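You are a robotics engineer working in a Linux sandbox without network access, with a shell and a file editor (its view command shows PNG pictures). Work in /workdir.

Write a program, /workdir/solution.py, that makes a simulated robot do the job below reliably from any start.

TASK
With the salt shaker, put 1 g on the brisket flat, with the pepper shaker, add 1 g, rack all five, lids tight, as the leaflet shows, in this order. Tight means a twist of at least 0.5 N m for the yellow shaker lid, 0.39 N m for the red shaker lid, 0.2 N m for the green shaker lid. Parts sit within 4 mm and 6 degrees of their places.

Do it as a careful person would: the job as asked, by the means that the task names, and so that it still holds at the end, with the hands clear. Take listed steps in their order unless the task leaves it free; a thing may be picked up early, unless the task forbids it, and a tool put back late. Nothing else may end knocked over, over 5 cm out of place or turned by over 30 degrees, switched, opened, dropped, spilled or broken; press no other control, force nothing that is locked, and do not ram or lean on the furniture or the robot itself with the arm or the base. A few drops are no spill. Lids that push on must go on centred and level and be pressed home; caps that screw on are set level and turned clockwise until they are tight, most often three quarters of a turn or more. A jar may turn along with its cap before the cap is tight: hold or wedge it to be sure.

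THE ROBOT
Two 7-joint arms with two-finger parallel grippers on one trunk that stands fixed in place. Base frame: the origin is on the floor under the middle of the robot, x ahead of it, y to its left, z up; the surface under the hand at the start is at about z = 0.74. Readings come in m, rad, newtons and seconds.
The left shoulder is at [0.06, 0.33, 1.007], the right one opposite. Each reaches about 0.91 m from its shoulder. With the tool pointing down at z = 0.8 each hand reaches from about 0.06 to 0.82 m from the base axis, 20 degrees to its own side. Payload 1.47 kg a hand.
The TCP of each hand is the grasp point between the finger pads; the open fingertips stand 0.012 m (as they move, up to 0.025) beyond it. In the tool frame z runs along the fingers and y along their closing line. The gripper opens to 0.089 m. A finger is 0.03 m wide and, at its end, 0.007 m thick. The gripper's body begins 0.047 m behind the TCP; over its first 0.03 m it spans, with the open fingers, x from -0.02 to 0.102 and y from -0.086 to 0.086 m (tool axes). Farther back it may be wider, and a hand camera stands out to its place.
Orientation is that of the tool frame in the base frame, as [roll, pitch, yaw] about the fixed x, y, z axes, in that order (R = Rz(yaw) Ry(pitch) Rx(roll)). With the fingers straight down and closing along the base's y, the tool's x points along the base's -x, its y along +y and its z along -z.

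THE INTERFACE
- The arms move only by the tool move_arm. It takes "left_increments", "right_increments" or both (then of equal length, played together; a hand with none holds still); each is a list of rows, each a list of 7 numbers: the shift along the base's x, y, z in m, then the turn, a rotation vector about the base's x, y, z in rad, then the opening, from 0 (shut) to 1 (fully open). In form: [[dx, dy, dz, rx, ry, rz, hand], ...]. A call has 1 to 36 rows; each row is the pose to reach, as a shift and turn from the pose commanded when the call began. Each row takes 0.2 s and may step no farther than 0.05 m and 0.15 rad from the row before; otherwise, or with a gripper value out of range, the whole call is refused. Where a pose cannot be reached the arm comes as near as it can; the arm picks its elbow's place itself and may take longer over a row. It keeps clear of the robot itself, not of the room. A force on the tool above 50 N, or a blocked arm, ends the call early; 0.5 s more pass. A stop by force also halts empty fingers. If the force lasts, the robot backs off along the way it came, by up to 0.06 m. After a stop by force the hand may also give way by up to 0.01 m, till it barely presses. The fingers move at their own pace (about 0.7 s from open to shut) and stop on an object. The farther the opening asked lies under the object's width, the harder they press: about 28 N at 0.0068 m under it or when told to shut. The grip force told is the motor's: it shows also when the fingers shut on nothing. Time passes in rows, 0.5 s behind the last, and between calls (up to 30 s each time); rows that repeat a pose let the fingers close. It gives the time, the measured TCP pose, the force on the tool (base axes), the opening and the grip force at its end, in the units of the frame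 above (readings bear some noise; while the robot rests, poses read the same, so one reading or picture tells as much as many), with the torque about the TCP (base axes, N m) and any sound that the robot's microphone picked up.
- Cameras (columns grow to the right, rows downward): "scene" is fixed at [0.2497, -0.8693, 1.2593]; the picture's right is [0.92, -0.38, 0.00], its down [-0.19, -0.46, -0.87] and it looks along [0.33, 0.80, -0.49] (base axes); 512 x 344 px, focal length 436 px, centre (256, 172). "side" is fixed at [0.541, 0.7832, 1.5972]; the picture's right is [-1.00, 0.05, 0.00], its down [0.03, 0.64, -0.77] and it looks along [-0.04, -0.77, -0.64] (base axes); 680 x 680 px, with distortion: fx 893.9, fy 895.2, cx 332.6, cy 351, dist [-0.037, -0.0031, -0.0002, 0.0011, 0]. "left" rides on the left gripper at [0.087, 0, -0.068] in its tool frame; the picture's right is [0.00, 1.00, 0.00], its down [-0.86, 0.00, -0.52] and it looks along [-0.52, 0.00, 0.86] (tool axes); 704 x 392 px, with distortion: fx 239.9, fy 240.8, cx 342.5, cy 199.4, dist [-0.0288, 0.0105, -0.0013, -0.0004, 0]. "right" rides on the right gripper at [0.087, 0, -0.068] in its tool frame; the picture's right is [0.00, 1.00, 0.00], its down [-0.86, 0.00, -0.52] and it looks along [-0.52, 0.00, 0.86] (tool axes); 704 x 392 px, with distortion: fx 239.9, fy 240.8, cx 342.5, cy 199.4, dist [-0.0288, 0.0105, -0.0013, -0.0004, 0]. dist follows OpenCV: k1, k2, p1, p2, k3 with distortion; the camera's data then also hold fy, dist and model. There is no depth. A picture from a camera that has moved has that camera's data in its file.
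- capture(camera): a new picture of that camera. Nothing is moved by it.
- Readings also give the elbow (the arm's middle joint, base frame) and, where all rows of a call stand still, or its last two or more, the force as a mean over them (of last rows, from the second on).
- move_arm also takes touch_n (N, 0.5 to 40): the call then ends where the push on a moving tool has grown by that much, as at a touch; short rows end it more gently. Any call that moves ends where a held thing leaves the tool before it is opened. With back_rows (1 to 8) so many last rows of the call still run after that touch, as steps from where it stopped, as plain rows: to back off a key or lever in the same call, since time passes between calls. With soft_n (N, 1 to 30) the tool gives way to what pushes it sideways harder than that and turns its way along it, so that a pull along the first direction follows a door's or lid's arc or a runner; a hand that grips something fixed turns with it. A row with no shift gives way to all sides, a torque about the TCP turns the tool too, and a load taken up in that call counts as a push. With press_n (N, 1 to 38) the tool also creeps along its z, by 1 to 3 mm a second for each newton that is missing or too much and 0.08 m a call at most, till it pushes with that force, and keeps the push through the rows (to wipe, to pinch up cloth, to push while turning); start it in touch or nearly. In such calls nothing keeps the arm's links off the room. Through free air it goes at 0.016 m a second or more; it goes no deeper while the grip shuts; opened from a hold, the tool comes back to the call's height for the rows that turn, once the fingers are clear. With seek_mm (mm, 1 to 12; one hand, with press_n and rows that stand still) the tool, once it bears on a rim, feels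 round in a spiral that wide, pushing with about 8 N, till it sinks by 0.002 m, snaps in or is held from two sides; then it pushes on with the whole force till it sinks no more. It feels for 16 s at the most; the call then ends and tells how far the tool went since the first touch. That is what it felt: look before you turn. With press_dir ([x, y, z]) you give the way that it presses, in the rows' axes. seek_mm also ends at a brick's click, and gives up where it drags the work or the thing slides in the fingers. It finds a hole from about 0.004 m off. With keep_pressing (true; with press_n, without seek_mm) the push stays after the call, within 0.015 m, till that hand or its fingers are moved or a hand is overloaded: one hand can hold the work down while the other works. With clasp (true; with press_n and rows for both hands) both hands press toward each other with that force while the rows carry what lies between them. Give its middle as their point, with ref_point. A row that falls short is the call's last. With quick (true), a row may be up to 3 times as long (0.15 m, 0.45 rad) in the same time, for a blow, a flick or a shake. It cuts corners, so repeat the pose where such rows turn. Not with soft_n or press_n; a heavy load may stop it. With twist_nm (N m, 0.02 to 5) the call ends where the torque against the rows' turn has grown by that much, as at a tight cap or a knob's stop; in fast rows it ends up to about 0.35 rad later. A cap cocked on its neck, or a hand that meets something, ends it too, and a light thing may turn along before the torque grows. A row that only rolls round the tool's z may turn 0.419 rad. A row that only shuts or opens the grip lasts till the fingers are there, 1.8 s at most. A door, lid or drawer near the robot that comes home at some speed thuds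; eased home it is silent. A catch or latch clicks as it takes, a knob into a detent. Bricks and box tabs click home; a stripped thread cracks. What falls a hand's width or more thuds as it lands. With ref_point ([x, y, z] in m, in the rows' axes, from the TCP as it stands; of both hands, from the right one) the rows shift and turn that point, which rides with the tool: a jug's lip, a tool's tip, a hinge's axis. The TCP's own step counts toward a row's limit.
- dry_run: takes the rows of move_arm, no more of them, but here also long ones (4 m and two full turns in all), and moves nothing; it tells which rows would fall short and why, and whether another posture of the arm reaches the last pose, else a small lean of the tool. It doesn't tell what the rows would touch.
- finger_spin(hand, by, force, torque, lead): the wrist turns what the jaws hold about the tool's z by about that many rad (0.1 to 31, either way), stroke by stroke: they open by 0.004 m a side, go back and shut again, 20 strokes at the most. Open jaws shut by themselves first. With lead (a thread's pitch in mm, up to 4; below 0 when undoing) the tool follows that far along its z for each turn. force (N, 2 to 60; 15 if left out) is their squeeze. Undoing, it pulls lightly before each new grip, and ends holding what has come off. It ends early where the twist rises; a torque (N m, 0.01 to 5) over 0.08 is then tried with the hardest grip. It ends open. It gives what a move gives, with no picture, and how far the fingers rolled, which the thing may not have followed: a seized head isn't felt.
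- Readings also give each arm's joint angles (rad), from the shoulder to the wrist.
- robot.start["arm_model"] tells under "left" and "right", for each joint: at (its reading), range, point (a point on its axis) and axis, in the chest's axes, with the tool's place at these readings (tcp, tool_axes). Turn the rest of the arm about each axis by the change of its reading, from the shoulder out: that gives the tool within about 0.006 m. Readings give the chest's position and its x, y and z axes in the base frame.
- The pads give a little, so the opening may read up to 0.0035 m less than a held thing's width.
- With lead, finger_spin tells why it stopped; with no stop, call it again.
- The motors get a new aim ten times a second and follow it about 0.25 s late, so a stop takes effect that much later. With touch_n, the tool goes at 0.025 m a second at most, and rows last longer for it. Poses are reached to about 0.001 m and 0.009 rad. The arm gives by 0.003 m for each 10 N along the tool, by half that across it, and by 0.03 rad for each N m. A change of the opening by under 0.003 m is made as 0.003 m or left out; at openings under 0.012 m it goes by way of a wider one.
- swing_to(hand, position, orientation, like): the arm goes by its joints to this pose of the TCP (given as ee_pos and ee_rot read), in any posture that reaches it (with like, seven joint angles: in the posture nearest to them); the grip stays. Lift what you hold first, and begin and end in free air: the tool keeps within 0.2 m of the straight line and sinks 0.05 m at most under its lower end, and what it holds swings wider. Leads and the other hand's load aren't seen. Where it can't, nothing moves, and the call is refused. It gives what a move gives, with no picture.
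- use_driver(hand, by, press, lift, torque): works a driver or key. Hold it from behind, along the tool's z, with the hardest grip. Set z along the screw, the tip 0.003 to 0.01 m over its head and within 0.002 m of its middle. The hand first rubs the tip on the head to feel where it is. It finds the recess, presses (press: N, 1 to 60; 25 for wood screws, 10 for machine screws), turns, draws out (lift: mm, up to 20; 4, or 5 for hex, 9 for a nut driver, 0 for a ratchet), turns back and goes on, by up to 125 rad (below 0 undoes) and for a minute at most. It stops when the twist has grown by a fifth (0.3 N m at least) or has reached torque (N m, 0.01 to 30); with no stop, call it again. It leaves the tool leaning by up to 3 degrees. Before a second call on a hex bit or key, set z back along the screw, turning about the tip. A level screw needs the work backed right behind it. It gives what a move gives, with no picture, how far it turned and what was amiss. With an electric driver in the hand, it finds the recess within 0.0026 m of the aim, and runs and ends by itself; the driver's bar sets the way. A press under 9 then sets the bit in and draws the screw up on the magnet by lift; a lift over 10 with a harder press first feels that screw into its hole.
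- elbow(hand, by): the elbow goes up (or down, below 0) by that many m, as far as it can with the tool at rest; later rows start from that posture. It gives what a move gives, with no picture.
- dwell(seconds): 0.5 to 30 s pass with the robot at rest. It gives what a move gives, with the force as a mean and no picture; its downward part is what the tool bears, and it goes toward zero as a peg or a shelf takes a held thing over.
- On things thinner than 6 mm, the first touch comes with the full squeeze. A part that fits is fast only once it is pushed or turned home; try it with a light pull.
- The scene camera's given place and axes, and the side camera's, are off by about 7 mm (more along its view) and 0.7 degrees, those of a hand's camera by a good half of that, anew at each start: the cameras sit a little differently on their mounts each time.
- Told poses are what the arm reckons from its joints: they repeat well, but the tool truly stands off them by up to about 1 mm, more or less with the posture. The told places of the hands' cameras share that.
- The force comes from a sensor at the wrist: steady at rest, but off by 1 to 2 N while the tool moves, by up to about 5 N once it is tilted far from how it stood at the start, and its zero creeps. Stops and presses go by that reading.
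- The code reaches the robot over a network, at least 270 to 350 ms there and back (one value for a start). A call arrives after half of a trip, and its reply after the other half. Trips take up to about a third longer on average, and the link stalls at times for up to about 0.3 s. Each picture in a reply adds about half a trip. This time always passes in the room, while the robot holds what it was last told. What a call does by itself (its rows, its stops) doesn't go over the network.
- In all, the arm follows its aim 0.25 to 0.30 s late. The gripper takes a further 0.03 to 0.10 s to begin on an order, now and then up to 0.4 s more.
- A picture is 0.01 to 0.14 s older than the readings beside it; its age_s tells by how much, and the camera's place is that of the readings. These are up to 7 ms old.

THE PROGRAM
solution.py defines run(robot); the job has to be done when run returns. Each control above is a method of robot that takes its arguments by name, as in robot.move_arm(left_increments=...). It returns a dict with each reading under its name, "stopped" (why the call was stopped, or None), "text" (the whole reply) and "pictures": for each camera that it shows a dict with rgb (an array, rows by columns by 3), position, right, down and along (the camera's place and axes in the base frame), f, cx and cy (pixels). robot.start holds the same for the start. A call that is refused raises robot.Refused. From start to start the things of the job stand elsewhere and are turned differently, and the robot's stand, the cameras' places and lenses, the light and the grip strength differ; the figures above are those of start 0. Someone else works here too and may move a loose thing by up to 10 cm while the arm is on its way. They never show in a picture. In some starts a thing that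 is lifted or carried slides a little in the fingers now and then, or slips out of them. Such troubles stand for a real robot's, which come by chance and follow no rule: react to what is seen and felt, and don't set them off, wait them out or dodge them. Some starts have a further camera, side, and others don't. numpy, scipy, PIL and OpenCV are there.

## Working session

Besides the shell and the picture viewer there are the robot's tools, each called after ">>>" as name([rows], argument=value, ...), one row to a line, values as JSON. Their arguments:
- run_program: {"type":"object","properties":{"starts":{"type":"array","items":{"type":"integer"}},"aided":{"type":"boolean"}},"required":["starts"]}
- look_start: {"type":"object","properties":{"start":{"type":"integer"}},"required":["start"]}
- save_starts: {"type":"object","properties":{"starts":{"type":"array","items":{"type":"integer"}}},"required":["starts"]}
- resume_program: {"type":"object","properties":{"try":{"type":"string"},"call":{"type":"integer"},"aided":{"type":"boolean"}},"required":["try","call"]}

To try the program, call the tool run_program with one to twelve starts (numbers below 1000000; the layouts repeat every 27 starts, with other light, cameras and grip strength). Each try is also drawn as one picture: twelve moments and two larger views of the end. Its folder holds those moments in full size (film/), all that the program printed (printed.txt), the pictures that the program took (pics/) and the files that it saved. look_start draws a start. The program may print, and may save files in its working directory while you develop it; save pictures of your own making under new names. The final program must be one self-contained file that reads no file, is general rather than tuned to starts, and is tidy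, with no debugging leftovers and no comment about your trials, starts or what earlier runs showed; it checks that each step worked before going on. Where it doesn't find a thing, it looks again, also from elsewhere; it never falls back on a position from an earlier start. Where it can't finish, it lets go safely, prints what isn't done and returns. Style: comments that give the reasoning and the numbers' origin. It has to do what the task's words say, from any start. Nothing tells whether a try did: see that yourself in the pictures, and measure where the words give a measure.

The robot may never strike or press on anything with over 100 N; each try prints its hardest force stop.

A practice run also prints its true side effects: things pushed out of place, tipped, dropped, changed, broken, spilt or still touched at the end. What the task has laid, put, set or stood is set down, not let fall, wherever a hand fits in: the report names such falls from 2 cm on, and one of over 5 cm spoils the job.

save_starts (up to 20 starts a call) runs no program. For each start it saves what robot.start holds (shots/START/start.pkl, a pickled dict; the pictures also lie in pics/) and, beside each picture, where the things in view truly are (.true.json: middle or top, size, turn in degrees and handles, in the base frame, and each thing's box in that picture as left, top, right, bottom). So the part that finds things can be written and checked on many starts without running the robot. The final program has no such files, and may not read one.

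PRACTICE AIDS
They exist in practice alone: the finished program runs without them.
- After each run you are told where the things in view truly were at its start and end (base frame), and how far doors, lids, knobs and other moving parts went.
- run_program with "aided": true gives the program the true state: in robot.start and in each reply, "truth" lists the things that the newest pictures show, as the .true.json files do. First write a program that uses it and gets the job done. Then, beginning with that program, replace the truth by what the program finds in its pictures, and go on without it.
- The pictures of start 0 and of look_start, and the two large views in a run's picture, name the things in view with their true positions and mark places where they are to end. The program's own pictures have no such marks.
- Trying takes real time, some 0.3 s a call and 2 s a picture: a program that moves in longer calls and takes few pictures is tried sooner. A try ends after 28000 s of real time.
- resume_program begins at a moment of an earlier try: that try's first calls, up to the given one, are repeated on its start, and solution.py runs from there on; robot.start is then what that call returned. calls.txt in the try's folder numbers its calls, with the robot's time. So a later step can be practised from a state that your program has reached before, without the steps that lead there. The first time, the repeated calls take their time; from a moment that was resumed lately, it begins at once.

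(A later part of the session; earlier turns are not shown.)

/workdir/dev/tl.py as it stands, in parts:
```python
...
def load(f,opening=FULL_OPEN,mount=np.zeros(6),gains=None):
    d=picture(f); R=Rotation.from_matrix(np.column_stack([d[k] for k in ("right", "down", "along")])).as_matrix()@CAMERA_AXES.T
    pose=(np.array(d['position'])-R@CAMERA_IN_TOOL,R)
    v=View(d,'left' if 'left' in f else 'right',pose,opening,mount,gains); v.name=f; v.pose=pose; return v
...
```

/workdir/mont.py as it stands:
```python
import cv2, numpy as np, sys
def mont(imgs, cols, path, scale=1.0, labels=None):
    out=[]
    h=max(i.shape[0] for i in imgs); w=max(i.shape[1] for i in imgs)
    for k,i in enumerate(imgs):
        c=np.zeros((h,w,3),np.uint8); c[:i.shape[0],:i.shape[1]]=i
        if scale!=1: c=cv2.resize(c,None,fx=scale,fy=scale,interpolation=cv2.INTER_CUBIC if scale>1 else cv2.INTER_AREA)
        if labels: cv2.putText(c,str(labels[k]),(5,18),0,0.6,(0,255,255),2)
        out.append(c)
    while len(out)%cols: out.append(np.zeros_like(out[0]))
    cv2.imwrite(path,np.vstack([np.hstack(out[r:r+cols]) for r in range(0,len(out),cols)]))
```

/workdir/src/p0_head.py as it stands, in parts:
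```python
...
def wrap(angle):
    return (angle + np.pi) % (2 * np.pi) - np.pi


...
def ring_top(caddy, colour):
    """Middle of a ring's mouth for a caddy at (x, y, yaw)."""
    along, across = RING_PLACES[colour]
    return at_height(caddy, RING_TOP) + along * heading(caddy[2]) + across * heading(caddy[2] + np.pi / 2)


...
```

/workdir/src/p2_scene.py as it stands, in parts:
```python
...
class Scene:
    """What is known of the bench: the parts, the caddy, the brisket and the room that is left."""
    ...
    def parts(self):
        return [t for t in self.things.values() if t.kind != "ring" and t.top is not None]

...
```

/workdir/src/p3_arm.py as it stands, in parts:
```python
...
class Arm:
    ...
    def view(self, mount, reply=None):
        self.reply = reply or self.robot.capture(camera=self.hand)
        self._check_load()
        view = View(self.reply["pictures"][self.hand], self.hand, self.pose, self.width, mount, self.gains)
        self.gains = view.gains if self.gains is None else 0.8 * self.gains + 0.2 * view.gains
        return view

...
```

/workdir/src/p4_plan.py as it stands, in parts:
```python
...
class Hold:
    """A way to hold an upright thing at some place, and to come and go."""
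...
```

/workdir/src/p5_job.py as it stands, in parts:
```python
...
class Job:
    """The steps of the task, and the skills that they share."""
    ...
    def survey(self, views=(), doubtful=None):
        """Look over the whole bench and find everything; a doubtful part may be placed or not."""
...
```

```bash
cd /workdir; cat src/p1_vision.py
```

```text
# ---------------------------------------------------------------- pictures

# Each picture is balanced so that the bench takes this colour; that removes the
# camera's cast and exposure.
WOOD = np.array([175.0, 130.0, 82.0])
# Channel mixes that are high on a thing and low on wood and on the caddy.  They are
# linear, so blur does not shift their edges.
MIX = {"red": (1.0, -1.0, 0.0), "green": (-1.0, 1.0, 0.0), "yellow": (0.0, 1.0, -1.0),
       "white": (-0.65, 0.0, 1.0), "black": (-0.7, 0.0, 0.0), "light": (0.3, 0.3, 0.3)}


def shade_of(rgb, light=1.0):
    """Name of each balanced colour: one of COLOURS, or "" for wood and the rest.

    A sheen adds to all channels alike, so hues go by the channels' differences.
    """
    r, g, b = np.moveaxis(np.asarray(rgb, float), -1, 0)
    warm, ochre = r - g, g - b
    grey = (np.abs(warm) < 6 + 0.12 * r) & (ochre < 6 + 0.17 * r)
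    return np.select([(warm < -2 - 0.08 * g) & (ochre > 3), (warm > 12 + 0.22 * r) & (ochre < 0.45 * warm),
                      (ochre > 1.6 * warm) & (ochre > 10 + 0.25 * r), grey & (r < 0.75 * light * WOOD[0]), grey],
                     ["green", "red", "yellow", "black", "white"], "")


class View:
    """One picture of a hand camera, with the geometry to go between pixels and space."""

    def __init__(self, picture, hand, pose, width, mount, usual_gains):
        self.hand = hand
        self.told_place = np.array(picture["position"], float)
        self.told_axes = Rotation.from_matrix(
            np.column_stack([picture[k] for k in ("right", "down", "along")])).as_matrix()
        self.focal = np.array([picture["f"], picture.get("fy", picture["f"])])
        self.middle = np.array([picture["cx"], picture["cy"]])
        self.dist = np.array(picture.get("dist", np.zeros(5)), float)
        self.mount(mount)
        raw = picture["rgb"].astype(np.float32)
        self.clear = np.zeros(raw.shape[:2], np.uint8)
        self.clear[3:-12, 3:-3] = 1  # the palm shows along the lower border
        for (low, high), side in product(finger_boxes(width)[:4], (1, -1)):
            self.hide(self.clear, posed(box_points(low, high, 1.0) * (1, side, 1), pose), 6)
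        self.gains = self._wood_gains(raw, usual_gains)
        self.rgb = raw * np.float32(self.gains)

    def mount(self, error):
        """Allow for the camera's seat on its mount: a shift and a turn in its own axes."""
        self.place = self.told_place + self.told_axes @ error[:3]
        self.axes = self.told_axes @ turn(error[3:])
        self.top_views = {}

    def _wood_gains(self, raw, usual):
        sample = raw[::4, ::4][self.clear[::4, ::4] > 0] + 1.0
        r, g, b = sample.T
        brown = (r > 70) & (r < 250) & (g > 0.58 * r) & (g < 0.92 * r) & (b > 0.42 * g) & (b < 0.80 * g)
        if brown.mean() < 0.12 and usual is not None:
            return usual
        return WOOD / np.median(sample[brown] if brown.any() else sample, axis=0)

    def pixels(self, points):
        local = (points - self.place) @ self.axes
        depth = np.maximum(local[..., 2], 1e-3)
        x, y = local[..., 0] / depth, local[..., 1] / depth
        k1, k2, p1, p2, k3 = self.dist
        r2 = np.minimum(x * x + y * y, 4.0)
        radial = 1 + r2 * (k1 + r2 * (k2 + r2 * k3))
        bent = np.stack([x * radial + 2 * p1 * x * y + p2 * (r2 + 2 * x * x),
                         y * radial + p1 * (r2 + 2 * y * y) + 2 * p2 * x * y], -1)
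        return np.clip(bent * self.focal + self.middle, -9999, 9999)

    def hide(self, mask, points, border):
        """Strike a convex body, and a border of so many pixels, from a mask."""
        if np.min((points - self.place) @ self.axes[:, 2]) > 0.005:
            hull = cv2.convexHull(self.pixels(points).astype(np.int32))
            cv2.fillConvexPoly(mask, hull, 0)
            cv2.polylines(mask, [hull], True, 0, 2 * border)

    def clear_above(self, z, things):
        """Mask of what is hidden neither by the fingers nor by the things' parts above height z."""
        mask = self.clear.copy()
        for thing in things:
            if thing.top[2] > z + 0.005:
                self.hide(mask, cylinder_points(thing.top, thing.radius, min(thing.height, thing.top[2] - z)), 3)
        return mask

    @staticmethod
    def sample(image, pixels):
        """Values of an image at a row or grid of pixels; 0 outside the picture."""
        grid = np.float32(pixels if pixels.ndim == 3 else pixels[None])
        values = cv2.remap(image, grid[..., 0], grid[..., 1], cv2.INTER_LINEAR)
        return values if pixels.ndim == 3 else values[0]

    def top_view(self, z):
        """The picture laid onto the level plane at height z."""
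        if z not in self.top_views:
            self.top_views[z] = self.sample(self.rgb, self.pixels(FINE.at(z)))
        return self.top_views[z]

    def colours(self, points, mask):
        """Balanced colours at those of the points that the mask leaves in view."""
        pixels = self.pixels(points)
        return self.sample(self.rgb, pixels)[self.sample(mask, pixels) > 0]

    def edges(self, points, outward, axis, mixes, reach):
        """Look across an outline, `reach` pixels to both sides, for where its colour ends.

        Gives the edge pixels, the outline's normals, and which points had an edge.
        """
        start = self.pixels(points)
        normal = unit((self.pixels(points + 1e-3 * np.cross(axis, outward)) - start)[:, ::-1] * (1, -1))
        normal *= np.sign(np.sum(normal * (self.pixels(points + 1e-3 * outward) - start), 1))[:, None]
        steps = np.arange(-reach - 2.0, reach + 2.01, 0.25)
        profile = np.sum(self.sample(self.rgb, start[:, None] + steps[:, None] * normal[:, None])
                         * mixes[:, None], -1)
        fall = -4 * ndimage.gaussian_filter1d(profile, 3.0, axis=1, order=1, mode="nearest")[:, 7:-7]
        steps = steps[7:-7]
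        best = np.clip(np.argmax(fall * np.exp(-0.25 * (steps / reach) ** 2), 1), 1, len(steps) - 2)
        before, peak, after = (fall[np.arange(len(best)), best + k] for k in (-1, 0, 1))
        bend = np.minimum(before - 2 * peak + after, -1e-6)
        offset = steps[best] + 0.25 * np.clip(0.5 * (before - after) / bend, -2, 2)
        # 2.5 grey levels a pixel is above the wood's grain and the camera's noise.
        return start + offset[:, None] * normal, normal, (peak > 2.5) & (np.abs(offset) < reach)


def outline_of(view, thing, top, axis):
    """The edges of a thing that show cleanly: offsets from its top, their outward sense, their mixes."""
    outward = spokes(48, axis)
    offsets = thing.face_radius * outward
    mixes = np.tile(MIX["white" if thing.kind == "shaker" else thing.colour], (len(outward), 1))
    towards = view.place - top
    near = outward @ towards > thing.radius
    wall_shows = (length(view.pixels(top + offsets - thing.height * axis) - view.pixels(top + offsets))
                  * np.abs(outward @ unit(towards - axis * (towards @ axis)))) > 2.5
    keep = np.ones(len(outward), bool)
    if thing.kind == "ring":
        # No wall shows outside the rim's far half, nor inside its near half.  The black
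        # ring's rim is as grey as the caddy, so there the feet of the walls serve.
        inner = ~near if thing.colour == "black" else near
        offsets[inner] -= RING_WALL * outward[inner]
        outward[inner] *= -1
        if thing.colour == "black":
            offsets, keep = offsets - thing.height * axis, wall_shows
    elif thing.kind == "lid" and thing.colour == "black":
        offsets[near] -= thing.height * axis  # top and wall look alike, so take the foot
    elif thing.kind == "lid":
        mixes[near] = MIX["light"]  # the wall is darker than the top
        keep = ~near | wall_shows
    return offsets[keep], outward[keep], mixes[keep]


def fit_top(view, thing, guess, mask, axis=UP, freedom=np.eye(3)[:2], reaches=(5.0, 3.0, 2.0)):
    """Move a thing's outline onto the edges in a picture, along the rows of `freedom`.

    Gives its top, the share of the visible outline that lies on an edge, and the visible share.
    """
    top = np.array(guess, float)
    for reach in reaches:
        offsets, outward, mixes = outline_of(view, thing, top, axis)
        if len(offsets) < 12:
            return top, 0.0, 0.0
        edge, normal, found = view.edges(top + offsets, outward, axis, mixes, reach)
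        visible = view.sample(mask, view.pixels(top + offsets)) > 0
        found &= visible
        if found.sum() < 8:
            return top, 0.0, visible.mean()

        def misfit(middle):
            return np.sum((view.pixels(middle + offsets) - edge) * normal, 1)[found]

        # Reweighted least squares in mm: stray edges lose their say as the tolerance narrows.
        error, step = misfit(top), np.zeros(len(freedom))
        slope = np.column_stack([misfit(top + 1e-3 * way) - error for way in freedom])
        for tolerance in reach / np.array([1.5, 2.5, 3.5, 4.5]):
            weight = 1 / (1 + ((error + slope @ step) / tolerance) ** 2) ** 2
            step = -np.linalg.solve(slope.T @ (slope * weight[:, None]) + 0.02 * np.eye(len(step)),
                                    slope.T @ (error * weight))
        top = top + 1e-3 * step @ freedom
    # An edge counts within a pixel or 0.6 mm, whichever is more.
    tolerance = max(1.0, 0.0006 * view.focal[0] / length(top - view.place))
    return top, np.sum(np.abs(misfit(top)) < tolerance) / visible.sum(), visible.mean()


DISC = np.concatenate([spokes(int(6 + 40 * k)) * k for k in np.linspace(0.1, 0.85, 7)])


def face_fits(view, thing, top, mask):
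    """Is there the plain coloured face of a lid, the rim of a ring, or a pale sieve with its holes?"""
    if thing.kind == "ring":
        rim = view.colours(top + (thing.radius - RING_WALL / 2) * spokes(36), mask)
        floor = view.colours(top + 0.6 * thing.radius * DISC, mask)
        if len(rim) < 12 or len(floor) < 30:
            return False
        return thing.colour == "black" or (
            np.mean(shade_of(rim, 0.6) == thing.colour) > 0.4
            and np.median(rim @ MIX[thing.colour]) > np.percentile(floor @ MIX[thing.colour], 25) + 6)
    colours = view.colours(top + thing.face_radius * DISC, mask)
    around = view.colours(top + 1.5 * thing.radius * spokes(24), mask)
    if len(colours) < 60 or len(around) < 6:
        return False
    bright = colours.mean(1)
    jumps = np.percentile(np.abs(np.diff(bright)), 85)
    if thing.kind == "lid":
        # A sheen changes slowly across a lid; a sieve's holes make sudden dark spots.
        # Black and white are told apart against the bench, which shares the lid's light.
        shades = shade_of(colours, np.percentile(around[:, 0], 75) / WOOD[0])
        wanted = TINS if thing.placed and thing.colour in TINS else thing.colour
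        return np.mean(np.isin(shades, wanted)) > 0.8 and jumps < 0.07 * (np.median(bright) + 60)
    # A tin's sieve is bare metal and may mirror the dark hand.
    plate = shade_of(np.median(colours[bright >= np.median(bright)], axis=0))
    return plate in TINS and jumps > 0.09 * np.median(bright)


class Grid:
    """A level raster over the bench."""

    def __init__(self, step):
        self.low, self.step = np.array([0.24, -0.70]), step
        axes = [np.arange(a, b, step) for a, b in zip(self.low, (1.06, 0.56))]
        self.xy = np.stack(np.meshgrid(*axes, indexing="ij"), -1)

    def at(self, z):
        return np.dstack([self.xy, np.full(self.xy.shape[:2], z)])

    def cells(self, points):
        index = np.rint((points[..., :2] - self.low) / self.step).astype(int)
        index = np.clip(index, 0, np.array(self.xy.shape[:2]) - 1)
        return index[..., 0], index[..., 1]


FINE = Grid(0.0025)


def round_spots(image, radius, count):
    """Places in a top view where a patch of high values ends in a circle of this radius."""
    gx, gy = np.gradient(cv2.GaussianBlur(image, (0, 0), 0.7))
    slope = (gx + 1j * gy) / (np.hypot(gx, gy) + 4.0)  # its direction counts, its steepness hardly
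    half = int(radius / FINE.step) + 3
    dx, dy = np.mgrid[-half:half + 1, -half:half + 1]
    band = np.exp(-0.5 * (np.hypot(dx, dy) - radius / FINE.step) ** 2)
    circle = band / band.sum() * np.exp(-1j * np.arctan2(dy, dx))
    score = fftconvolve(np.complex64(slope), np.complex64(circle), "same").real.copy()
    peaks = np.argwhere((score == cv2.dilate(score, np.ones((9, 9), np.uint8))) & (score > 0.2))
    return FINE.xy[tuple(peaks[np.argsort(-score[tuple(peaks.T)])[:count]].T)]


class Sighting:
    """The middle of a thing's top as a ray of the camera, which can be traced anew for a better mount."""

    def __init__(self, view, top, quality):
        self.hand, self.told_place, self.told_axes = view.hand, view.told_place, view.told_axes
        self.top, self.quality = top, quality
        self.ray = (top - view.place) @ view.axes
        # Half a pixel on the level plane, and the steadiness of the told camera place.
        self.doubt = 0.0001 + 0.5 * (self.ray @ self.ray) / (view.focal[0] * (view.place[2] - top[2]))


def traced(seen, mounts):
    """Where the rays of these sightings meet the heights of their things."""
    error = np.array([mounts[s.hand] for s in seen])
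    axes = np.array([s.told_axes for s in seen])
    place = np.array([s.told_place for s in seen]) + np.einsum("nij,nj->ni", axes, error[:, :3])
    ray = np.einsum("nij,njk,nk->ni", axes, turn(error[:, 3:]), np.array([s.ray for s in seen]))
    return place + ray * ((np.array([s.top[2] for s in seen]) - place[:, 2]) / ray[:, 2])[:, None]


def sighting_at(view, thing, guess, mask, expected=False):
    """The thing within about 4 mm of this place, if both its outline and its face are there.

    Where it is expected, a clean outline will do: the hand's shadow changes the face's colour.
    """
    reach = np.clip(0.004 * view.focal[0] / length(guess - view.place), 5.0, 10.0)
    top, match, visible = fit_top(view, thing, guess, mask, reaches=(reach, 3.0, 2.0))
    if match > 0.68 and visible > 0.55 and (expected and match > 0.8 or face_fits(view, thing, top, mask)):
        return Sighting(view, top, match * visible)
    return None


def search(view, thing, z):
    """Sightings of whatever looks like this thing, with its top at height z, in a whole picture."""
    sieve = thing.kind == "shaker"
    image = view.top_view(z) @ np.float32(MIX["white" if sieve else thing.colour])
    guesses = [at_height(xy, z) for xy in round_spots(image, thing.face_radius, 10 if sieve else 5)]
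    seen = [sighting_at(view, thing, guess, view.clear) for guess in guesses
            if thing.kind == "ring" or face_fits(view, thing, guess, view.clear)]
    return [sighting for sighting in seen if sighting]


def label_votes(view, shaker, mask):
    """How much of each colour a shaker's label shows to this camera, by COLOURS."""
    towards = (view.place - shaker.top) * LEVEL
    if length(towards) < 0.3 * (view.place[2] - shaker.top[2]):
        return np.zeros(len(COLOURS))
    # All labels cover the band from 40 to 60 mm under the top.
    points = np.array([shaker.top + shaker.radius * way - depth * UP for way in spokes(36)
                       if way @ unit(towards) > 0.6 for depth in np.linspace(0.04, 0.06, 5)])
    shades = shade_of(view.colours(points, mask), 0.6)  # walls get less light than the bench
    return np.array([np.sum(shades == colour) for colour in COLOURS]) / len(points)


def bare_bench(view):
    """Mask of the pixels that surely show the bench: smooth, wood-coloured, and part of a large patch."""
    rgb = cv2.GaussianBlur(view.rgb, (0, 0), 0.8)
    r, g, b = np.moveaxis(rgb, -1, 0)
    wood = (r > 60) & (g > 0.64 * r) & (g < 0.86 * r) & (b > 0.48 * g) & (b < 0.82 * g) & (view.clear > 0)
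    if not wood.any():
        return np.uint8(wood)
    # Polished steel mirrors the wood's colour, but has sharper edges than its grain.
    rough = cv2.morphologyEx(np.log(rgb + 20), cv2.MORPH_GRADIENT, np.ones((3, 3), np.uint8)).max(-1)
    wood = np.uint8(wood & (rough < max(0.085, 2.5 * np.median(rough[wood]))))
    labels, _ = ndimage.label(cv2.erode(wood, cv2.getStructuringElement(cv2.MORPH_ELLIPSE, (5, 5))))
    return np.uint8((labels > 0) & (np.bincount(labels.ravel())[labels] > 2500))


def meat_sighting(view, mask):
    """Middle of the brisket's top, if the picture shows all of it."""
    pixels = view.pixels(FINE.at(MEAT_TOP - 0.005))
    r, g, b = np.moveaxis(cv2.GaussianBlur(view.sample(view.rgb, pixels), (0, 0), 1.5), -1, 0)
    shown = np.pad(view.sample(mask, pixels)[1:-1, 1:-1], 1) > 0
    # Meat is redder than the caddy, and has less ochre in it than the bench and the floor.
    meaty = np.uint8(shown & (r - g > 28) & (g - b < 0.35 * (r - g)))
    disc = cv2.getStructuringElement(cv2.MORPH_ELLIPSE, (17, 17))
    meaty = ndimage.binary_fill_holes(cv2.morphologyEx(meaty, cv2.MORPH_CLOSE, np.ones((5, 5), np.uint8)))
    labels, count = ndimage.label(cv2.morphologyEx(np.uint8(meaty), cv2.MORPH_OPEN, disc))
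    for blob in (labels == k for k in range(1, count + 1)):
        # The flat is about 0.19 by 0.12 m with round corners.
        if 0.014 < blob.sum() * FINE.step ** 2 < 0.028:
            border = (cv2.dilate(np.uint8(blob), np.ones((7, 7), np.uint8)) > 0) & ~blob
            if shown[border].mean() > 0.85:
                return at_height(FINE.xy[blob].mean(0), MEAT_TOP)
    return None
```

```bash
cd /workdir; cat src/p2_scene.py; cat dev/tl.py; cat dev/t_sc.py; cat lay.py
```

```text
# ---------------------------------------------------------------- what stands where

COARSE = Grid(0.005)
LEVEL_STEP = 0.01
LEVELS = BENCH + LEVEL_STEP * np.arange(36)
# The task gives the hand cameras' seats as off by some 4 mm and 0.4 degrees.
MOUNT_SPREAD = np.tile([0.004] * 3 + [0.4 * DEG] * 3, 2)


def score_of(track):
    return sum(sighting.quality for sighting in track)


def middle_of(track):
    return np.average([s.top for s in track], axis=0, weights=[s.doubt ** -2 for s in track])


def tracks_in(seen):
    """Group sightings that agree within 18 mm (uncalibrated cameras), best first.

    False ones, such as the leaflet's drawings, fall elsewhere from each viewpoint and stay alone.
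    """
    tracks = []
    while seen:
        tops = np.array([s.top for s in seen])
        close = length(tops[:, None] - tops) < 0.018
        members = close[np.argmax(close @ [s.quality for s in seen])]
        tracks.append(list({tuple(s.told_place): s for s, member in zip(seen, members) if member}.values()))
        seen = [s for s, member in zip(seen, members) if not member]
    return sorted((track for track in tracks if len(track) > 1), key=score_of, reverse=True)


def caddy_fit(slots):
    """The caddy's (x, y, yaw) from things seen at its slots, leaving out those over 6 mm off; or None."""
    for count in range(len(slots), 1, -1):
        for chosen in combinations(slots, count):
            # A racked shaker has 2 mm of play, so a bare ring counts for more.
            weights = np.array([1.0 if thing.kind == "ring" else 0.1 for thing in chosen])
            model = np.array([complex(*RING_PLACES[thing.colour]) for thing in chosen])
            seen = np.array([complex(*thing.top[:2]) for thing in chosen])
            model_middle, seen_middle = (np.average(z, weights=weights) for z in (model, seen))
            yaw = np.angle(np.sum(weights * (seen - seen_middle) * np.conj(model - model_middle)))
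            middle = seen_middle - np.exp(1j * yaw) * model_middle
            if np.abs(middle + np.exp(1j * yaw) * model - seen).max() < 0.006:
                return np.array([middle.real, middle.imag, yaw])
    return None


def solid_gap(beside, above):
    """Distance to a solid that stands on the bench, from the distances to its wall and to its top."""
    return np.hypot(np.maximum(beside, 0), np.maximum(above, 0)) + np.minimum(np.maximum(beside, above), 0)


class Scene:
    """What is known of the bench: the parts, the caddy, the brisket and the room that is left."""

    def __init__(self):
        self.things = {(kind, colour): Thing(kind, colour) for kind in SIZES for colour in COLOURS}
        self.caddy = self.meat = self.room = None
        self.mounts = {hand: np.zeros(6) for hand in HANDS}
        self.tracks, self.open_tracks = [], {}

    def host_of(self, thing):
        return self.things["ring" if thing.kind == "shaker" else "shaker", thing.colour]

    def parts(self):
        return [t for t in self.things.values() if t.kind != "ring" and t.top is not None]

    def exposed(self):
        """The things on the bench and in the caddy whose tops lie open."""
        covered = [self.host_of(thing) for thing in self.things.values() if thing.placed]
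        return [thing for thing in self.things.values() if not thing.held and thing not in covered]

    def seat_of(self, thing):
        """Where a part's top is to end."""
        host = self.host_of(thing).top
        return at_height(host, CADDY_FLOOR + thing.height) if thing.kind == "shaker" else host + LID_CROWN * UP

    @staticmethod
    def height_of(thing):
        return RING_TOP if thing.kind == "ring" else thing.top[2] if thing.placed else BENCH + thing.height

    def calibrate(self):
        """Find the cameras' seats for which the sightings of each thing agree best."""
        tracks = [track for track in self.tracks if len(track) > 1]
        if not tracks:
            return
        seen = [sighting for track in tracks for sighting in track]
        owner = np.repeat(np.arange(len(tracks)), [len(track) for track in tracks])
        weight = np.array([1 / sighting.doubt for sighting in seen])

        def misfit(x):
            xy = traced(seen, dict(zip(HANDS, x.reshape(2, 6))))[:, :2]
            middles = np.array([np.bincount(owner, c * weight ** 2) for c in xy.T]) / np.bincount(owner, weight ** 2)
            return np.r_[((xy - middles.T[owner]) * weight[:, None]).ravel(), x / MOUNT_SPREAD]

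        best = least_squares(misfit, np.concatenate([self.mounts[hand] for hand in HANDS]), loss="soft_l1",
                             x_scale=MOUNT_SPREAD, max_nfev=10).x
        self.mounts = dict(zip(HANDS, best.reshape(2, 6)))
        for sighting, top in zip(seen, traced(seen, self.mounts)):
            sighting.top = top

    def take_in(self, views):
        """Find everything afresh in pictures from all round; returns the names of what was not found."""
        exposed = [thing for thing in self.exposed() if thing.name != "black ring"]
        found, sieves = {}, {}
        for thing in exposed:
            look = (thing.colour in TINS, thing.placed)
            if thing.kind != "shaker" or look not in sieves:
                tracks = tracks_in([s for view in views for s in search(view, thing, self.height_of(thing))])
                if thing.kind == "shaker":
                    sieves[look] = tracks
                elif tracks:
                    found[thing] = tracks[0]
        found.update(self._tell_apart([thing for thing in exposed if thing.kind == "shaker"], sieves, views))
        self.tracks += found.values()
        self.open_tracks = {}
        self.calibrate()
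        for view in views:
            view.mount(self.mounts[view.hand])
        for thing, track in found.items():
            thing.top = middle_of(track)
        missing = [thing.name for thing in exposed if thing not in found and thing.kind != "ring"]
        if not self._place_caddy(list(found)):
            missing.append("caddy")
        if not self.find_meat(views) and self.meat is None:
            missing.append("brisket")
        if not missing:
            self._map_room(views)
        return missing

    @staticmethod
    def _tell_apart(shakers, sieves, views):
        """Share the sieves out among the shakers by their size and the colours of the labels below."""
        bodies = {}
        for track, (tin, placed) in sorted(((track, look) for look in sieves for track in sieves[look]),
                                           key=lambda pair: -score_of(pair[0])):
            body = Thing("shaker", TINS[0] if tin else JARS[0], middle_of(track), placed)
            if all(length((body.top - other.top) * LEVEL) > 0.04 for other in bodies):
                bodies[body] = track
        worth = np.zeros((len(shakers), len(bodies)))
        for column, (body, track) in enumerate(bodies.items()):
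            nearer = [[other for other in bodies if len(bodies[other]) > 2
                       and length(other.top - view.place) < length(body.top - view.place)] for view in views]
            votes = sum(label_votes(view, body, view.clear_above(BENCH, others)) for view, others in zip(views, nearer))
            for row, shaker in enumerate(shakers):
                if (shaker.radius, shaker.placed) == (body.radius, body.placed):
                    worth[row, column] = min(score_of(track), 5) / 5 + 2 * votes[COLOURS.index(shaker.colour)] / (
                        votes.sum() + 0.2)
        tracks = list(bodies.values())
        return {shakers[row]: tracks[column] for row, column in zip(*linear_sum_assignment(worth, maximize=True))
                if worth[row, column] > 0.6}

    def _place_caddy(self, seen):
        """Fit the caddy to what was seen of it; what it holds unseen goes along."""
        caddy = caddy_fit([thing for thing in seen if thing.kind == "ring" or thing.placed])
        if caddy is None:
            return False
        self.caddy = caddy
        for thing in self.things.values():
            slot = ring_top(caddy, thing.colour)
            if thing.kind == "ring" and (thing not in seen or length(thing.top - slot) > 0.006):
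                thing.top = slot
            elif thing.placed and thing not in seen and length((thing.top - slot) * LEVEL) > 0.006:
                thing.top = at_height(slot, thing.top[2])
        return True

    def find_meat(self, views):
        """Take the brisket's place from the view that looks most steeply down on all of it."""
        seen = [(view, meat_sighting(view, view.clear_above(MEAT_TOP, self.parts()))) for view in views]
        seen = [(length((meat - view.place) * LEVEL), meat) for view, meat in seen if meat is not None]
        if seen:
            self.meat = min(seen, key=lambda pair: pair[0])[1]
        return bool(seen)

    def watch(self, view):
        """Bring what one more picture shows up to date; returns the things seen in it."""
        seen = {}
        # Coloured things first: they tell where the caddy has taken the look-alike sieves.
        for sieves in (False, True):
            for thing in self.exposed():
                sighting = self._follow(view, thing) if (thing.kind == "shaker") == sieves else None
                if sighting:
                    if thing not in self.open_tracks or length(sighting.top - thing.top) > 0.003:
                        self.open_tracks[thing] = []
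                        self.tracks.append(self.open_tracks[thing])
                    self.open_tracks[thing].append(sighting)
                    seen[thing], thing.top = sighting, sighting.top
            self._place_caddy(list(seen))
        self.calibrate()
        view.mount(self.mounts[view.hand])
        for thing, sighting in seen.items():
            thing.top = traced([sighting], self.mounts)[0]
            if thing.kind == "lid" and thing.placed:
                self.host_of(thing).top = at_height(thing.top, self.host_of(thing).top[2])
        self._place_caddy(list(seen))
        return list(seen)

    def _follow(self, view, thing):
        """See a thing where it was; if that place is in plain view and empty, look round it."""
        towards = view.place - thing.top
        if length(towards * LEVEL) > 1.7 * towards[2]:
            return None
        mask = view.clear_above(thing.top[2], self.parts())
        visible = np.mean(view.sample(mask, view.pixels(thing.top + thing.radius * spokes(24))))
        sighting = sighting_at(view, thing, thing.top, mask, expected=True) if visible > 0.55 else None
        if sighting or visible < 0.8 or thing.name == "black ring":
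            return sighting
        # A loose thing may be moved by 0.1 m.  Racked sieves look alike, so they only sway.
        reach = 0.02 if thing.kind == "shaker" and thing.placed else 0.13
        others = [t for t in self.parts() if t is not thing and t.kind == thing.kind and not t.held]
        found = [s for s in search(view, thing, thing.top[2]) if length(s.top - thing.top) < reach
                 and all(length((s.top - other.top) * LEVEL) > 0.035 for other in others)]
        return max(found, key=lambda s: s.quality, default=None)

    def beside_caddy(self, points):
        local = (points * LEVEL - at_height(self.caddy, 0)) @ turn(self.caddy[2] * UP)
        return solid_gap(*np.moveaxis(np.abs(local[..., :2]) - CADDY_HALF, -1, 0))

    def _map_room(self, views):
        """Map all else that stands about: space is free where some camera saw bare bench through it."""
        carved = 19  # levels, up to 0.18 m over the bench; the cameras pass too near the higher ones
        floor = COARSE.at(BENCH)
        free = np.zeros(floor.shape[:2] + (len(LEVELS),), bool)
        shown = np.zeros(floor.shape[:2], bool)
        for view in views:
            wood = bare_bench(view)
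            shown |= view.sample(cv2.erode(view.clear_above(BENCH, self.parts()), None, iterations=4),
                                 view.pixels(floor)) > 0
            for k in range(carved):
                free[..., k] |= view.sample(wood, view.pixels(COARSE.at(LEVELS[k]))) > 0
        # Between the robot and x = 0.38 there is only the bench's front edge.
        explained = (floor[..., 0] < 0.38) | (self.beside_caddy(floor) < 0.012)
        for thing in self.parts():
            explained |= length((floor - thing.top) * LEVEL) < thing.radius + 0.010
        footprint = ndimage.binary_opening(shown & ~free[..., 0] & ~explained, np.ones((3, 3)))
        solid = footprint[..., None] & ~free
        solid[..., carved:] = ndimage.binary_opening(solid[..., carved - 1], np.ones((8, 8)))[..., None]
        # No bench shows through the air over the pan, which reaches 0.18 m from the brisket's middle.
        solid[length((floor - self.meat) * LEVEL) < 0.2] &= LEVELS <= MEAT_TOP + 0.001
        self.room = ndimage.distance_transform_edt(~solid, sampling=(COARSE.step, COARSE.step, LEVEL_STEP))
        # The erosion has widened every thing by some 4 mm.
        self.room = np.float32(np.where(solid, -0.004, self.room + 0.002))

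    def clearance(self, points, ignore=()):
        """Least distance from these points to anything that stands on the bench."""
        level = np.clip(np.rint((points[:, 2] - BENCH) / LEVEL_STEP).astype(int), 0, len(LEVELS) - 1)
        low = points[points[:, 2] <= max(BENCH + 0.15, points[:, 2].min())]  # no part is taller than 0.12 m
        middle, spread = (low.max(0) + low.min(0)) / 2, np.ptp(low, axis=0) / 2
        gaps = [self.room[(*COARSE.cells(points), level)].min(),
                solid_gap(self.beside_caddy(low), low[:, 2] - RING_TOP).min()]
        for thing in self.parts():
            if not thing.held and thing not in ignore and np.all(np.abs(thing.top - middle)[:2] < spread[:2] + 0.1):
                x, y, z = (low - thing.top).T
                gaps.append(solid_gap(np.hypot(x, y) - thing.radius, z).min())
        return min(gaps)


import sys,json,glob,time,os,pickle
sys.path.insert(0,'/workdir'); os.chdir('/workdir')
for f in sorted(glob.glob('src/p*.py')): exec(compile(open(f).read(),f,'exec'))
from lay import truth
from mont import mont
np.set_printoptions(precision=4,suppress=True,linewidth=180)
CAMERA_IN_TOOL = np.array([0.087, 0.0, -0.068])
CAMERA_AXES = np.array([[0.0, -0.8555, -0.5178], [1.0, 0.0, 0.0], [0.0, -0.5178, 0.8555]])
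def picture(f):
    d=json.load(open(f[:-4]+'.json')); d['rgb']=cv2.imread(f)[...,::-1].copy(); return d
def load(f,opening=FULL_OPEN,mount=np.zeros(6),gains=None):
    d=picture(f); R=Rotation.from_matrix(np.column_stack([d[k] for k in ("right", "down", "along")])).as_matrix()@CAMERA_AXES.T
    pose=(np.array(d['position'])-R@CAMERA_IN_TOOL,R)
    v=View(d,'left' if 'left' in f else 'right',pose,opening,mount,gains); v.name=f; v.pose=pose; return v
def true_parts(s):
    T=truth(s%27); out={}
    t=T['spice caddy']; cad=np.array([*t['centre'][:2],np.radians(t['yaw'])])
    for c in COLOURS:
        out['lid',c]=np.array(T[c+' shaker lid']['centre'][:2]); out['shaker',c]=np.array(T[SPICE[c]+' shaker']['centre'][:2]); out['ring',c]=ring_top(cad,c)[:2]
    out['caddy']=cad; out['meat']=np.array(T['brisket flat']['centre'][:2])
    return out
def room_picture(sc):
    solid=sc.room<0; h=np.where(solid.any(-1),(solid*np.arange(1,len(LEVELS)+1)).max(-1),0)
    im=cv2.applyColorMap(np.uint8(np.clip(h*10,0,255)),cv2.COLORMAP_JET); im[h==0]=230
    im=cv2.resize(im,None,fx=3,fy=3,interpolation=cv2.INTER_NEAREST)
    for t in sc.things.values():
        i,j=COARSE.cells(t.top); cv2.circle(im,(int(j*3+1),int(i*3+1)),int(t.radius/0.005*3),{'red':(0,0,255),'green':(0,160,0),'yellow':(0,200,255),'black':(0,0,0),'white':(150,150,150)}[t.colour],-1 if t.kind=='shaker' else 2 if t.kind=='lid' else 1)
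    i,j=COARSE.cells(sc.meat); cv2.circle(im,(int(j*3),int(i*3)),6,(255,0,255),-1)
    return im[::-1,::-1].copy()
def report(sc,s):
    TP=true_parts(s)
    e=np.array([(t.top[:2]-TP[k])*1e3 for k,t in sc.things.items()])
    print(s,'mean err',e.mean(0).round(1),'worst',length(e).max().round(1),'meat',((sc.meat[:2]-TP['meat'])*1e3).round(),'yaw',(wrap(sc.caddy[2]-TP['caddy'][2])/DEG).round(1),'n',[len(t) for t in sc.tracks])
exec(open('/workdir/dev/tl.py').read())
ims=[]
for s in (0,2,5,14):
    views=[load(f) for f in sorted(glob.glob(f'runs/010_start{s}/pics/*t.png'))]
    sc=Scene(); t0=time.time(); m=sc.take_in(views); print(m,round(time.time()-t0,1)); report(sc,s); ims.append(room_picture(sc))
mont(ims,2,'v/a.png')
import json,pickle,numpy as np,cv2
from mont import *
def truth(s):
    T={}
    for c in ['scene','right','left','side']:
        try: d=json.load(open(f'shots/{s}/pics/000_{c}.true.json'))
        except: continue
        for t in d['things']: T.setdefault(t['name'],t)
    return T
if __name__=='__main__':
  ims=[]
  col={'salt shaker':(200,200,200),'pepper shaker':(60,60,60),'garlic shaker':(0,200,230),'paprika shaker':(0,0,220),'thyme shaker':(0,150,0),'white shaker lid':(200,200,200),'black shaker lid':(60,60,60),'yellow shaker lid':(0,200,230),'red shaker lid':(0,0,220),'green shaker lid':(0,150,0)}
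  for s in range(27):
    T=truth(s); d=pickle.load(open(f'shots/{s}/start.pkl','rb'))
    im=np.full((240,380,3),255,np.uint8)
    P=lambda x,y:(int((0.3-y)*380),int((0.9-x)*380))
    for n,t in T.items():
        c=t['centre']
        if n in col: cv2.circle(im,P(*c[:2]),int(t['size'][0]*190),col[n],-1 if 'lid' not in n else 2)
        elif n=='spice caddy':
            a=np.radians(t['yaw']); u=np.array([np.cos(a),np.sin(a)]); v=np.array([-u[1],u[0]])
            cv2.polylines(im,[np.array([P(*(np.array(c[:2])+i*u*.112+j*v*.075)) for i,j in [(1,1),(1,-1),(-1,-1),(-1,1)]])],True,(0,60,120),1)
        elif n=='brisket flat': cv2.polylines(im,[np.array([P(*q[:2]) for q in t['corners']])],True,(0,0,160),1)
    cv2.rectangle(im,(0,0),(379,239),(0,0,0),1); cv2.putText(im,str(s),(5,230),0,.6,(0,0,0),2)
    ims.append(im)
    print(s,list(d['pictures']),'L',d['left_ee_pos'],'R',d['right_ee_pos'],'chest',d['chest position'],'caddy',T['spice caddy']['centre'],T['spice caddy']['yaw'],T['spice caddy']['size'],'z',T['salt shaker']['foot_top_z'],T['salt shaker']['size'],T['garlic shaker']['size'],'br',T['brisket flat']['centre'], 'f', round(d['pictures']['right']['f']))
  mont(ims,4,'v/lay.png')
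  print(set(n for s in range(27) for n in truth(s)))
  for n in col:
    a=np.array([truth(s)[n]['centre'] for s in range(27)]); print(n,a.min(0),a.max(0))
```

```bash
cd /workdir; cat dev/base.py | head -60; ls runs | tail -12; ls runs/015_start68 | head; head -c 600 runs/015_start68/calls.txt; python3 - <<'E'
import json
d=json.load(open('/workdir/shots/0/pics/000_right.true.json'))
print(d.keys()); print(d['things'][0])
E
```

```text
import numpy as np, pickle
from scipy.spatial.transform import Rotation as Ro
def rot(v): return Ro.from_rotvec(v).as_matrix()
def rotvec(R): return Ro.from_matrix(R).as_rotvec()
def rod(a,t):
    K=np.array([[0,-a[2],a[1]],[a[2],0,-a[0]],[-a[1],a[0],0]])
    return np.eye(3)+np.sin(t)*K+(1-np.cos(t))*K@K
LOG=[]
def log(*a):
    if not LOG: LOG.append(open('log.txt','w'))
    print(*a,file=LOG[0],flush=True)
class Kin:
    def __init__(s,start,h):
        m=start['arm_model'][h]; c=np.array(start['chest position'])
        s.q0=np.array(m['at']); s.lim=np.array(m['range']); s.P=np.array(m['point'])+c
        s.A=np.array(m['axis']); s.A/=np.linalg.norm(s.A,axis=1)[:,None]
        s.tcp=np.array(m['tcp'])+c; s.R0=Ro.from_matrix(np.array(m['tool_axes']).T).as_matrix()
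    def fk(s,q):
        R=np.eye(3); t=np.zeros(3); P=[];A=[]
        for i in range(7):
            P.append(R@s.P[i]+t); A.append(R@s.A[i])
            Ri=rod(s.A[i],q[i]-s.q0[i]); t=t+R@(s.P[i]-Ri@s.P[i]); R=R@Ri
        return R@s.tcp+t,R@s.R0,np.array(P),np.array(A)
    def ik(s,p,R,q,it=60,margin=0.03):
        q=np.array(q,float)
        for _ in range(it):
            pc,Rc,P,A=s.fk(q); e=np.r_[p-pc,0.3*rotvec(R@Rc.T)]
            n=np.linalg.norm(e)
            if n<2e-4: return q,n
            J=np.vstack([np.cross(A,pc-P).T,0.3*A.T])
            e=e*min(1,0.08/n)
            dq=J.T@np.linalg.solve(J@J.T+1e-4*np.eye(6),e)
            q=np.clip(q+dq,s.lim[:,0]+margin,s.lim[:,1]-margin)
        return q,n
def down(yaw):
    "tool down, camera side (tool x) at azimuth yaw"
    x=np.array([np.cos(yaw),np.sin(yaw),0]); z=np.array([0,0,-1.]); return np.c_[x,np.cross(z,x),z]
def side(az,tilt,camup=True):
    z=np.array([np.cos(az)*np.cos(tilt),np.sin(az)*np.cos(tilt),-np.sin(tilt)])
    x=np.array([np.cos(az)*np.sin(tilt),np.sin(az)*np.sin(tilt),np.cos(tilt)])*(1 if camup else -1)
    return np.c_[x,np.cross(z,x),z]
class Bot:
    def __init__(s,robot):
        s.r=robot; s.last=robot.start; s.cmd={}; s.g={}
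        s.kin={h:Kin(robot.start,h) for h in ('left','right')} if 'arm_model' in robot.start else None
        for h in ('left','right'):
            s.sync(h); w=s.last[h+'_gripper_width']; s.g[h]=0 if s.last[h+'_grip_force']>3 else min(1,w/0.0888)
    def pose(s,h): return np.array(s.last[h+'_ee_pos']),Ro.from_euler('xyz',s.last[h+'_ee_rot']).as_matrix()
    def q(s,h): return np.array(s.last[h+'_joint angles'])
    def sync(s,h): s.cmd[h]=s.pose(h)
    def show(s,h,tag=''):
        r=s.last
        extra=[l for l in r['text'].split('\n') if not l.startswith(('left_','right_','chest','time','truth')) and 'joints allow' not in l]
        log(tag,h[0],'t',r['time'],'p',r[h+'_ee_pos'],'F',r.get(h+'_mean force',r[h+'_ft_force']),'M',r[h+'_moment'],'w',r[h+'_gripper_width'],r[h+'_grip_force'],('q',np.round(s.q(h),2).tolist()) if tag=='swing' else '',(r['stopped'] or '')[:90],[e[:200] for e in extra if not e.startswith('stopped')] or '')
    def rows(s,h,rows,tag='',**kw):
        p0,R0=s.cmd[h]
        inc=[[float(v) for v in (*(p-p0),*rotvec(R@R0.T),g)] for p,R,g in rows]
        s.last=s.r.move_arm(**{h+'_increments':inc},**kw)
        s.g[h]=rows[-1][2]
        if s.last['stopped'] or 'out of reach' in s.last['text'] or any(k in kw for k in('press_n','soft_n')): s.sync(h)
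013_start14
015_start0
015_start122
015_start14
015_start16
015_start41
015_start68
015_start95
016_start14
017_start14
018_start14
019_start14
calls.txt
film
film.png
log.txt
pics
printed.txt
solution.py
1 3.1 s swing_to
2 7.3 s swing_to
3 7.6 s capture
4 9.9 s move_arm
5 12.0 s move_arm
6 13.7 s move_arm
7 16.4 s move_arm
8 18.3 s move_arm
9 18.7 s capture
10 21.7 s move_arm
11 23.1 s move_arm
12 24.9 s move_arm
13 25.3 s capture
14 28.6 s move_arm
15 28.9 s capture
16 31.6 s move_arm
17 34.1 s move_arm
18 35.2 s move_arm
19 37.2 s move_arm
20 39.1 s move_arm
21 39.5 s capture
22 41.9 s move_arm
23 43.6 s move_arm
24 44.0 s capture
25 46.9 s move_arm
26 49.2 s move_arm
27 51.5 s move_arm
28 53.9 s move_arm
29 56.2 s move_arm
30 58.5 s move_arm
31 60.8 s move_arm
32 63.2 s move_arm
33 65.7 s mdict_keys(['time_s', 'things'])
{'name': 'salt shaker', 'centre': [0.45, -0.261, 0.787], 'size': [0.052, 0.052, 0.095], 'yaw': 135.0, 'tilt': 0, 'foot_top_z': [0.74, 0.835], 'box': [349, 98, 400, 161]}
```

```bash
cd /workdir; cat > dev/wrap.py <<'E'


# ================================================================ development wrapper
import time as _time, traceback as _tb
_LOG = open("log.txt", "w")
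_N = [0, 0.0]
def _log(*a):
    print(*a, file=_LOG, flush=True)
def _r(v, n=1, k=1e3):
    return str(np.round(np.asarray(v, float) * k, n).tolist()).replace(" ", "")
def _truth_tops(reply):
    out = {}
    for t in reply.get("truth") or []:
        n = t["name"]
        for c in COLOURS:
            key = ("shaker", c) if n == SPICE[c] + " shaker" else ("lid", c) if n == c + " shaker lid" else None
            if key:
                h = SIZES[key[0]][c in TINS][0]
                out[key] = (np.array(t["centre"]) + [0, 0, h / 2], t.get("tilt", 0), t.get("yaw"))
        if n == "spice caddy":
            for c in COLOURS:
                out["ring", c] = (ring_top(np.array([*t["centre"][:2], t["yaw"] * DEG]), c), 0, t["yaw"])
    return out
class _Proxy:
    def __init__(self, robot):
        self._robot, self.start, self.Refused = robot, robot.start, robot.Refused
    def __getattr__(self, name):
        f = getattr(self._robot, name)
        def call(**kw):
            _N[0] += 1
            hand = kw.get("hand") or kw.get("camera") or ("left" if "left_increments" in kw else "right" if "right_increments" in kw else _N[2] if len(_N) > 2 else "right")
            _N[2:] = [hand]
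            try:
                r = f(**kw)
            except self.Refused as e:
                _log(f"  {_N[0]} {name} {hand} REFUSED {e}")
                raise
            if name == "dry_run":
                if "would fall short" in r["text"]:
                    _log(f"  {_N[0]} dry_run {hand}", r["text"][:300].replace("\n", " | "))
                return r
            _N[1] = r["time"]
            extra = [l for l in r["text"].split("\n") if not l.startswith(("left_", "right_", "chest", "time", "truth", "stopped")) and "joints allow" not in l]
            opt = {k: v for k, v in kw.items() if k in ("touch_n", "quick", "twist_nm", "press_n", "soft_n", "seek_mm")}
            rows = len(kw.get(hand + "_increments", []))
            _log(f"  {_N[0]} {name[:4]} {hand[0]} n{rows} t{r['time']:.1f} p{_r(r[hand + '_ee_pos'])} F{_r(r[hand + '_ft_force'], 1, 1)} M{_r(r[hand + '_moment'], 2, 1)} w{r[hand + '_gripper_width'] * 1e3:.1f}",
                 opt or "", (r["stopped"] or "")[:110], [e[:160] for e in extra] if name != "capture" and extra else "",
                 "q" + _r(r[hand + "_joint angles"], 2, 1) if name == "swing_to" else "")
            return r
        return call
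def _trace(cls, name):
    raw = cls.__dict__[name]
    f = raw.__func__ if isinstance(raw, staticmethod) else raw
    def show(a):
        return (a.name if isinstance(a, Thing) else a.hand if isinstance(a, Arm) else a if isinstance(a, str) else f"{a:.3f}" if isinstance(a, float) else
                f"Hold({a.arm.hand} lean {a.lean / DEG:.0f} az {a.azimuth / DEG:.0f} ret {a.retreat} cost {a.cost:.2f})" if isinstance(a, Hold) else
                "(" + ",".join(map(show, a)) + ")" if isinstance(a, tuple) else "None" if a is None else str(a) if isinstance(a, bool) else "_")
    def g(*a, **k):
        t0 = _time.process_time()
        if cls is Job:
            _log(f"> {name}", *[show(x) for x in a if not isinstance(x, Job)], f"t{_N[1]:.0f}")
        try:
            r = f(*a, **k)
        except Trouble as e:
            _log(f"! {name}: {e}")
            raise
        if r is not None or cls is not Job:
            _log(f"< {name}", show(r), f"cpu {_time.process_time() - t0:.1f}")
        return r
    setattr(cls, name, staticmethod(g) if isinstance(raw, staticmethod) else g)
for _n in _TRACED:
    _trace(Job, _n)
for _n in ("transfer", "placing", "side_hold", "seasoning", "screwing"):
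    _trace(Planner, _n)
_look = Job.look
def _look2(self, arm):
    t0 = _time.process_time()
    g0 = arm.grasp if arm.load else None
    seen, moved = _look(self, arm)
    T = _truth_tops(arm.reply)
    def one(t):
        k = (t.kind, t.colour)
        return f"{t.colour[:2]}.{t.kind[0]}" + (_r(t.top - T[k][0], 0).replace(".0", "") + (f"tilt{T[k][1]}" if T[k][1] else "") if k in T else "")
    _log("  look", "MOVED" if moved else "", " ".join(one(t) for t in seen), ("| load " + one(arm.load) + " dgrasp" + _r(arm.grasp - g0)) if arm.load else "", f"cpu {_time.process_time() - t0:.1f}")
    return seen, moved
Job.look = _look2
_take_in = Scene.take_in
def _take_in2(self, views):
    t0 = _time.process_time()
    m = _take_in(self, views)
    _log("  take_in missing", m, f"cpu {_time.process_time() - t0:.1f}", {t.name: _r(t.top, 0) for t in self.parts()}, "caddy", self.caddy, "meat", self.meat, "mounts", {h: _r(v) for h, v in self.mounts.items()})
    return m
Scene.take_in = _take_in2
def run(robot):
    job = Job(_Proxy(robot))
    try:
        _main(job)
    except Exception:
        _log(_tb.format_exc())
        print("CRASH", _tb.format_exc()[-400:])
    _log("END t", _N[1])
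E
cat > build.sh <<'E'
#!/bin/bash
# usage: build.sh final | full | noseason | survey | FILE
cd /workdir
cat src/p*.py > solution.py
[ "$1" = final ] && exit
echo '_TRACED = [n for n in "survey reach_for take set_down take_for_seat line_up insert leave_seated season meat_stays rack press_lid screw_lid run_down tighten check_rack clear_hands".split() if n in Job.__dict__]' >> solution.py
cat dev/wrap.py >> solution.py
case $1 in
full) echo 'def _main(job): job.run()' >> solution.py;;
noseason) printf 'def _main(job):\n    job.strokes_owed = dict.fromkeys(TINS, 0)\n    job.run()\n' >> solution.py;;
survey) printf 'def _main(job):\n    job.survey([arm.view(job.scene.mounts[arm.hand], job.robot.start) for arm in job.arms])\n' >> solution.py;;
*) cat $1 >> solution.py;;
esac
python3 -m py_compile solution.py
E
chmod +x build.sh; ./build.sh survey; python3 -m pyflakes src/p5_job.py 2>&1 | head -3
```

```text
python3.13: No module named pyflakes
```

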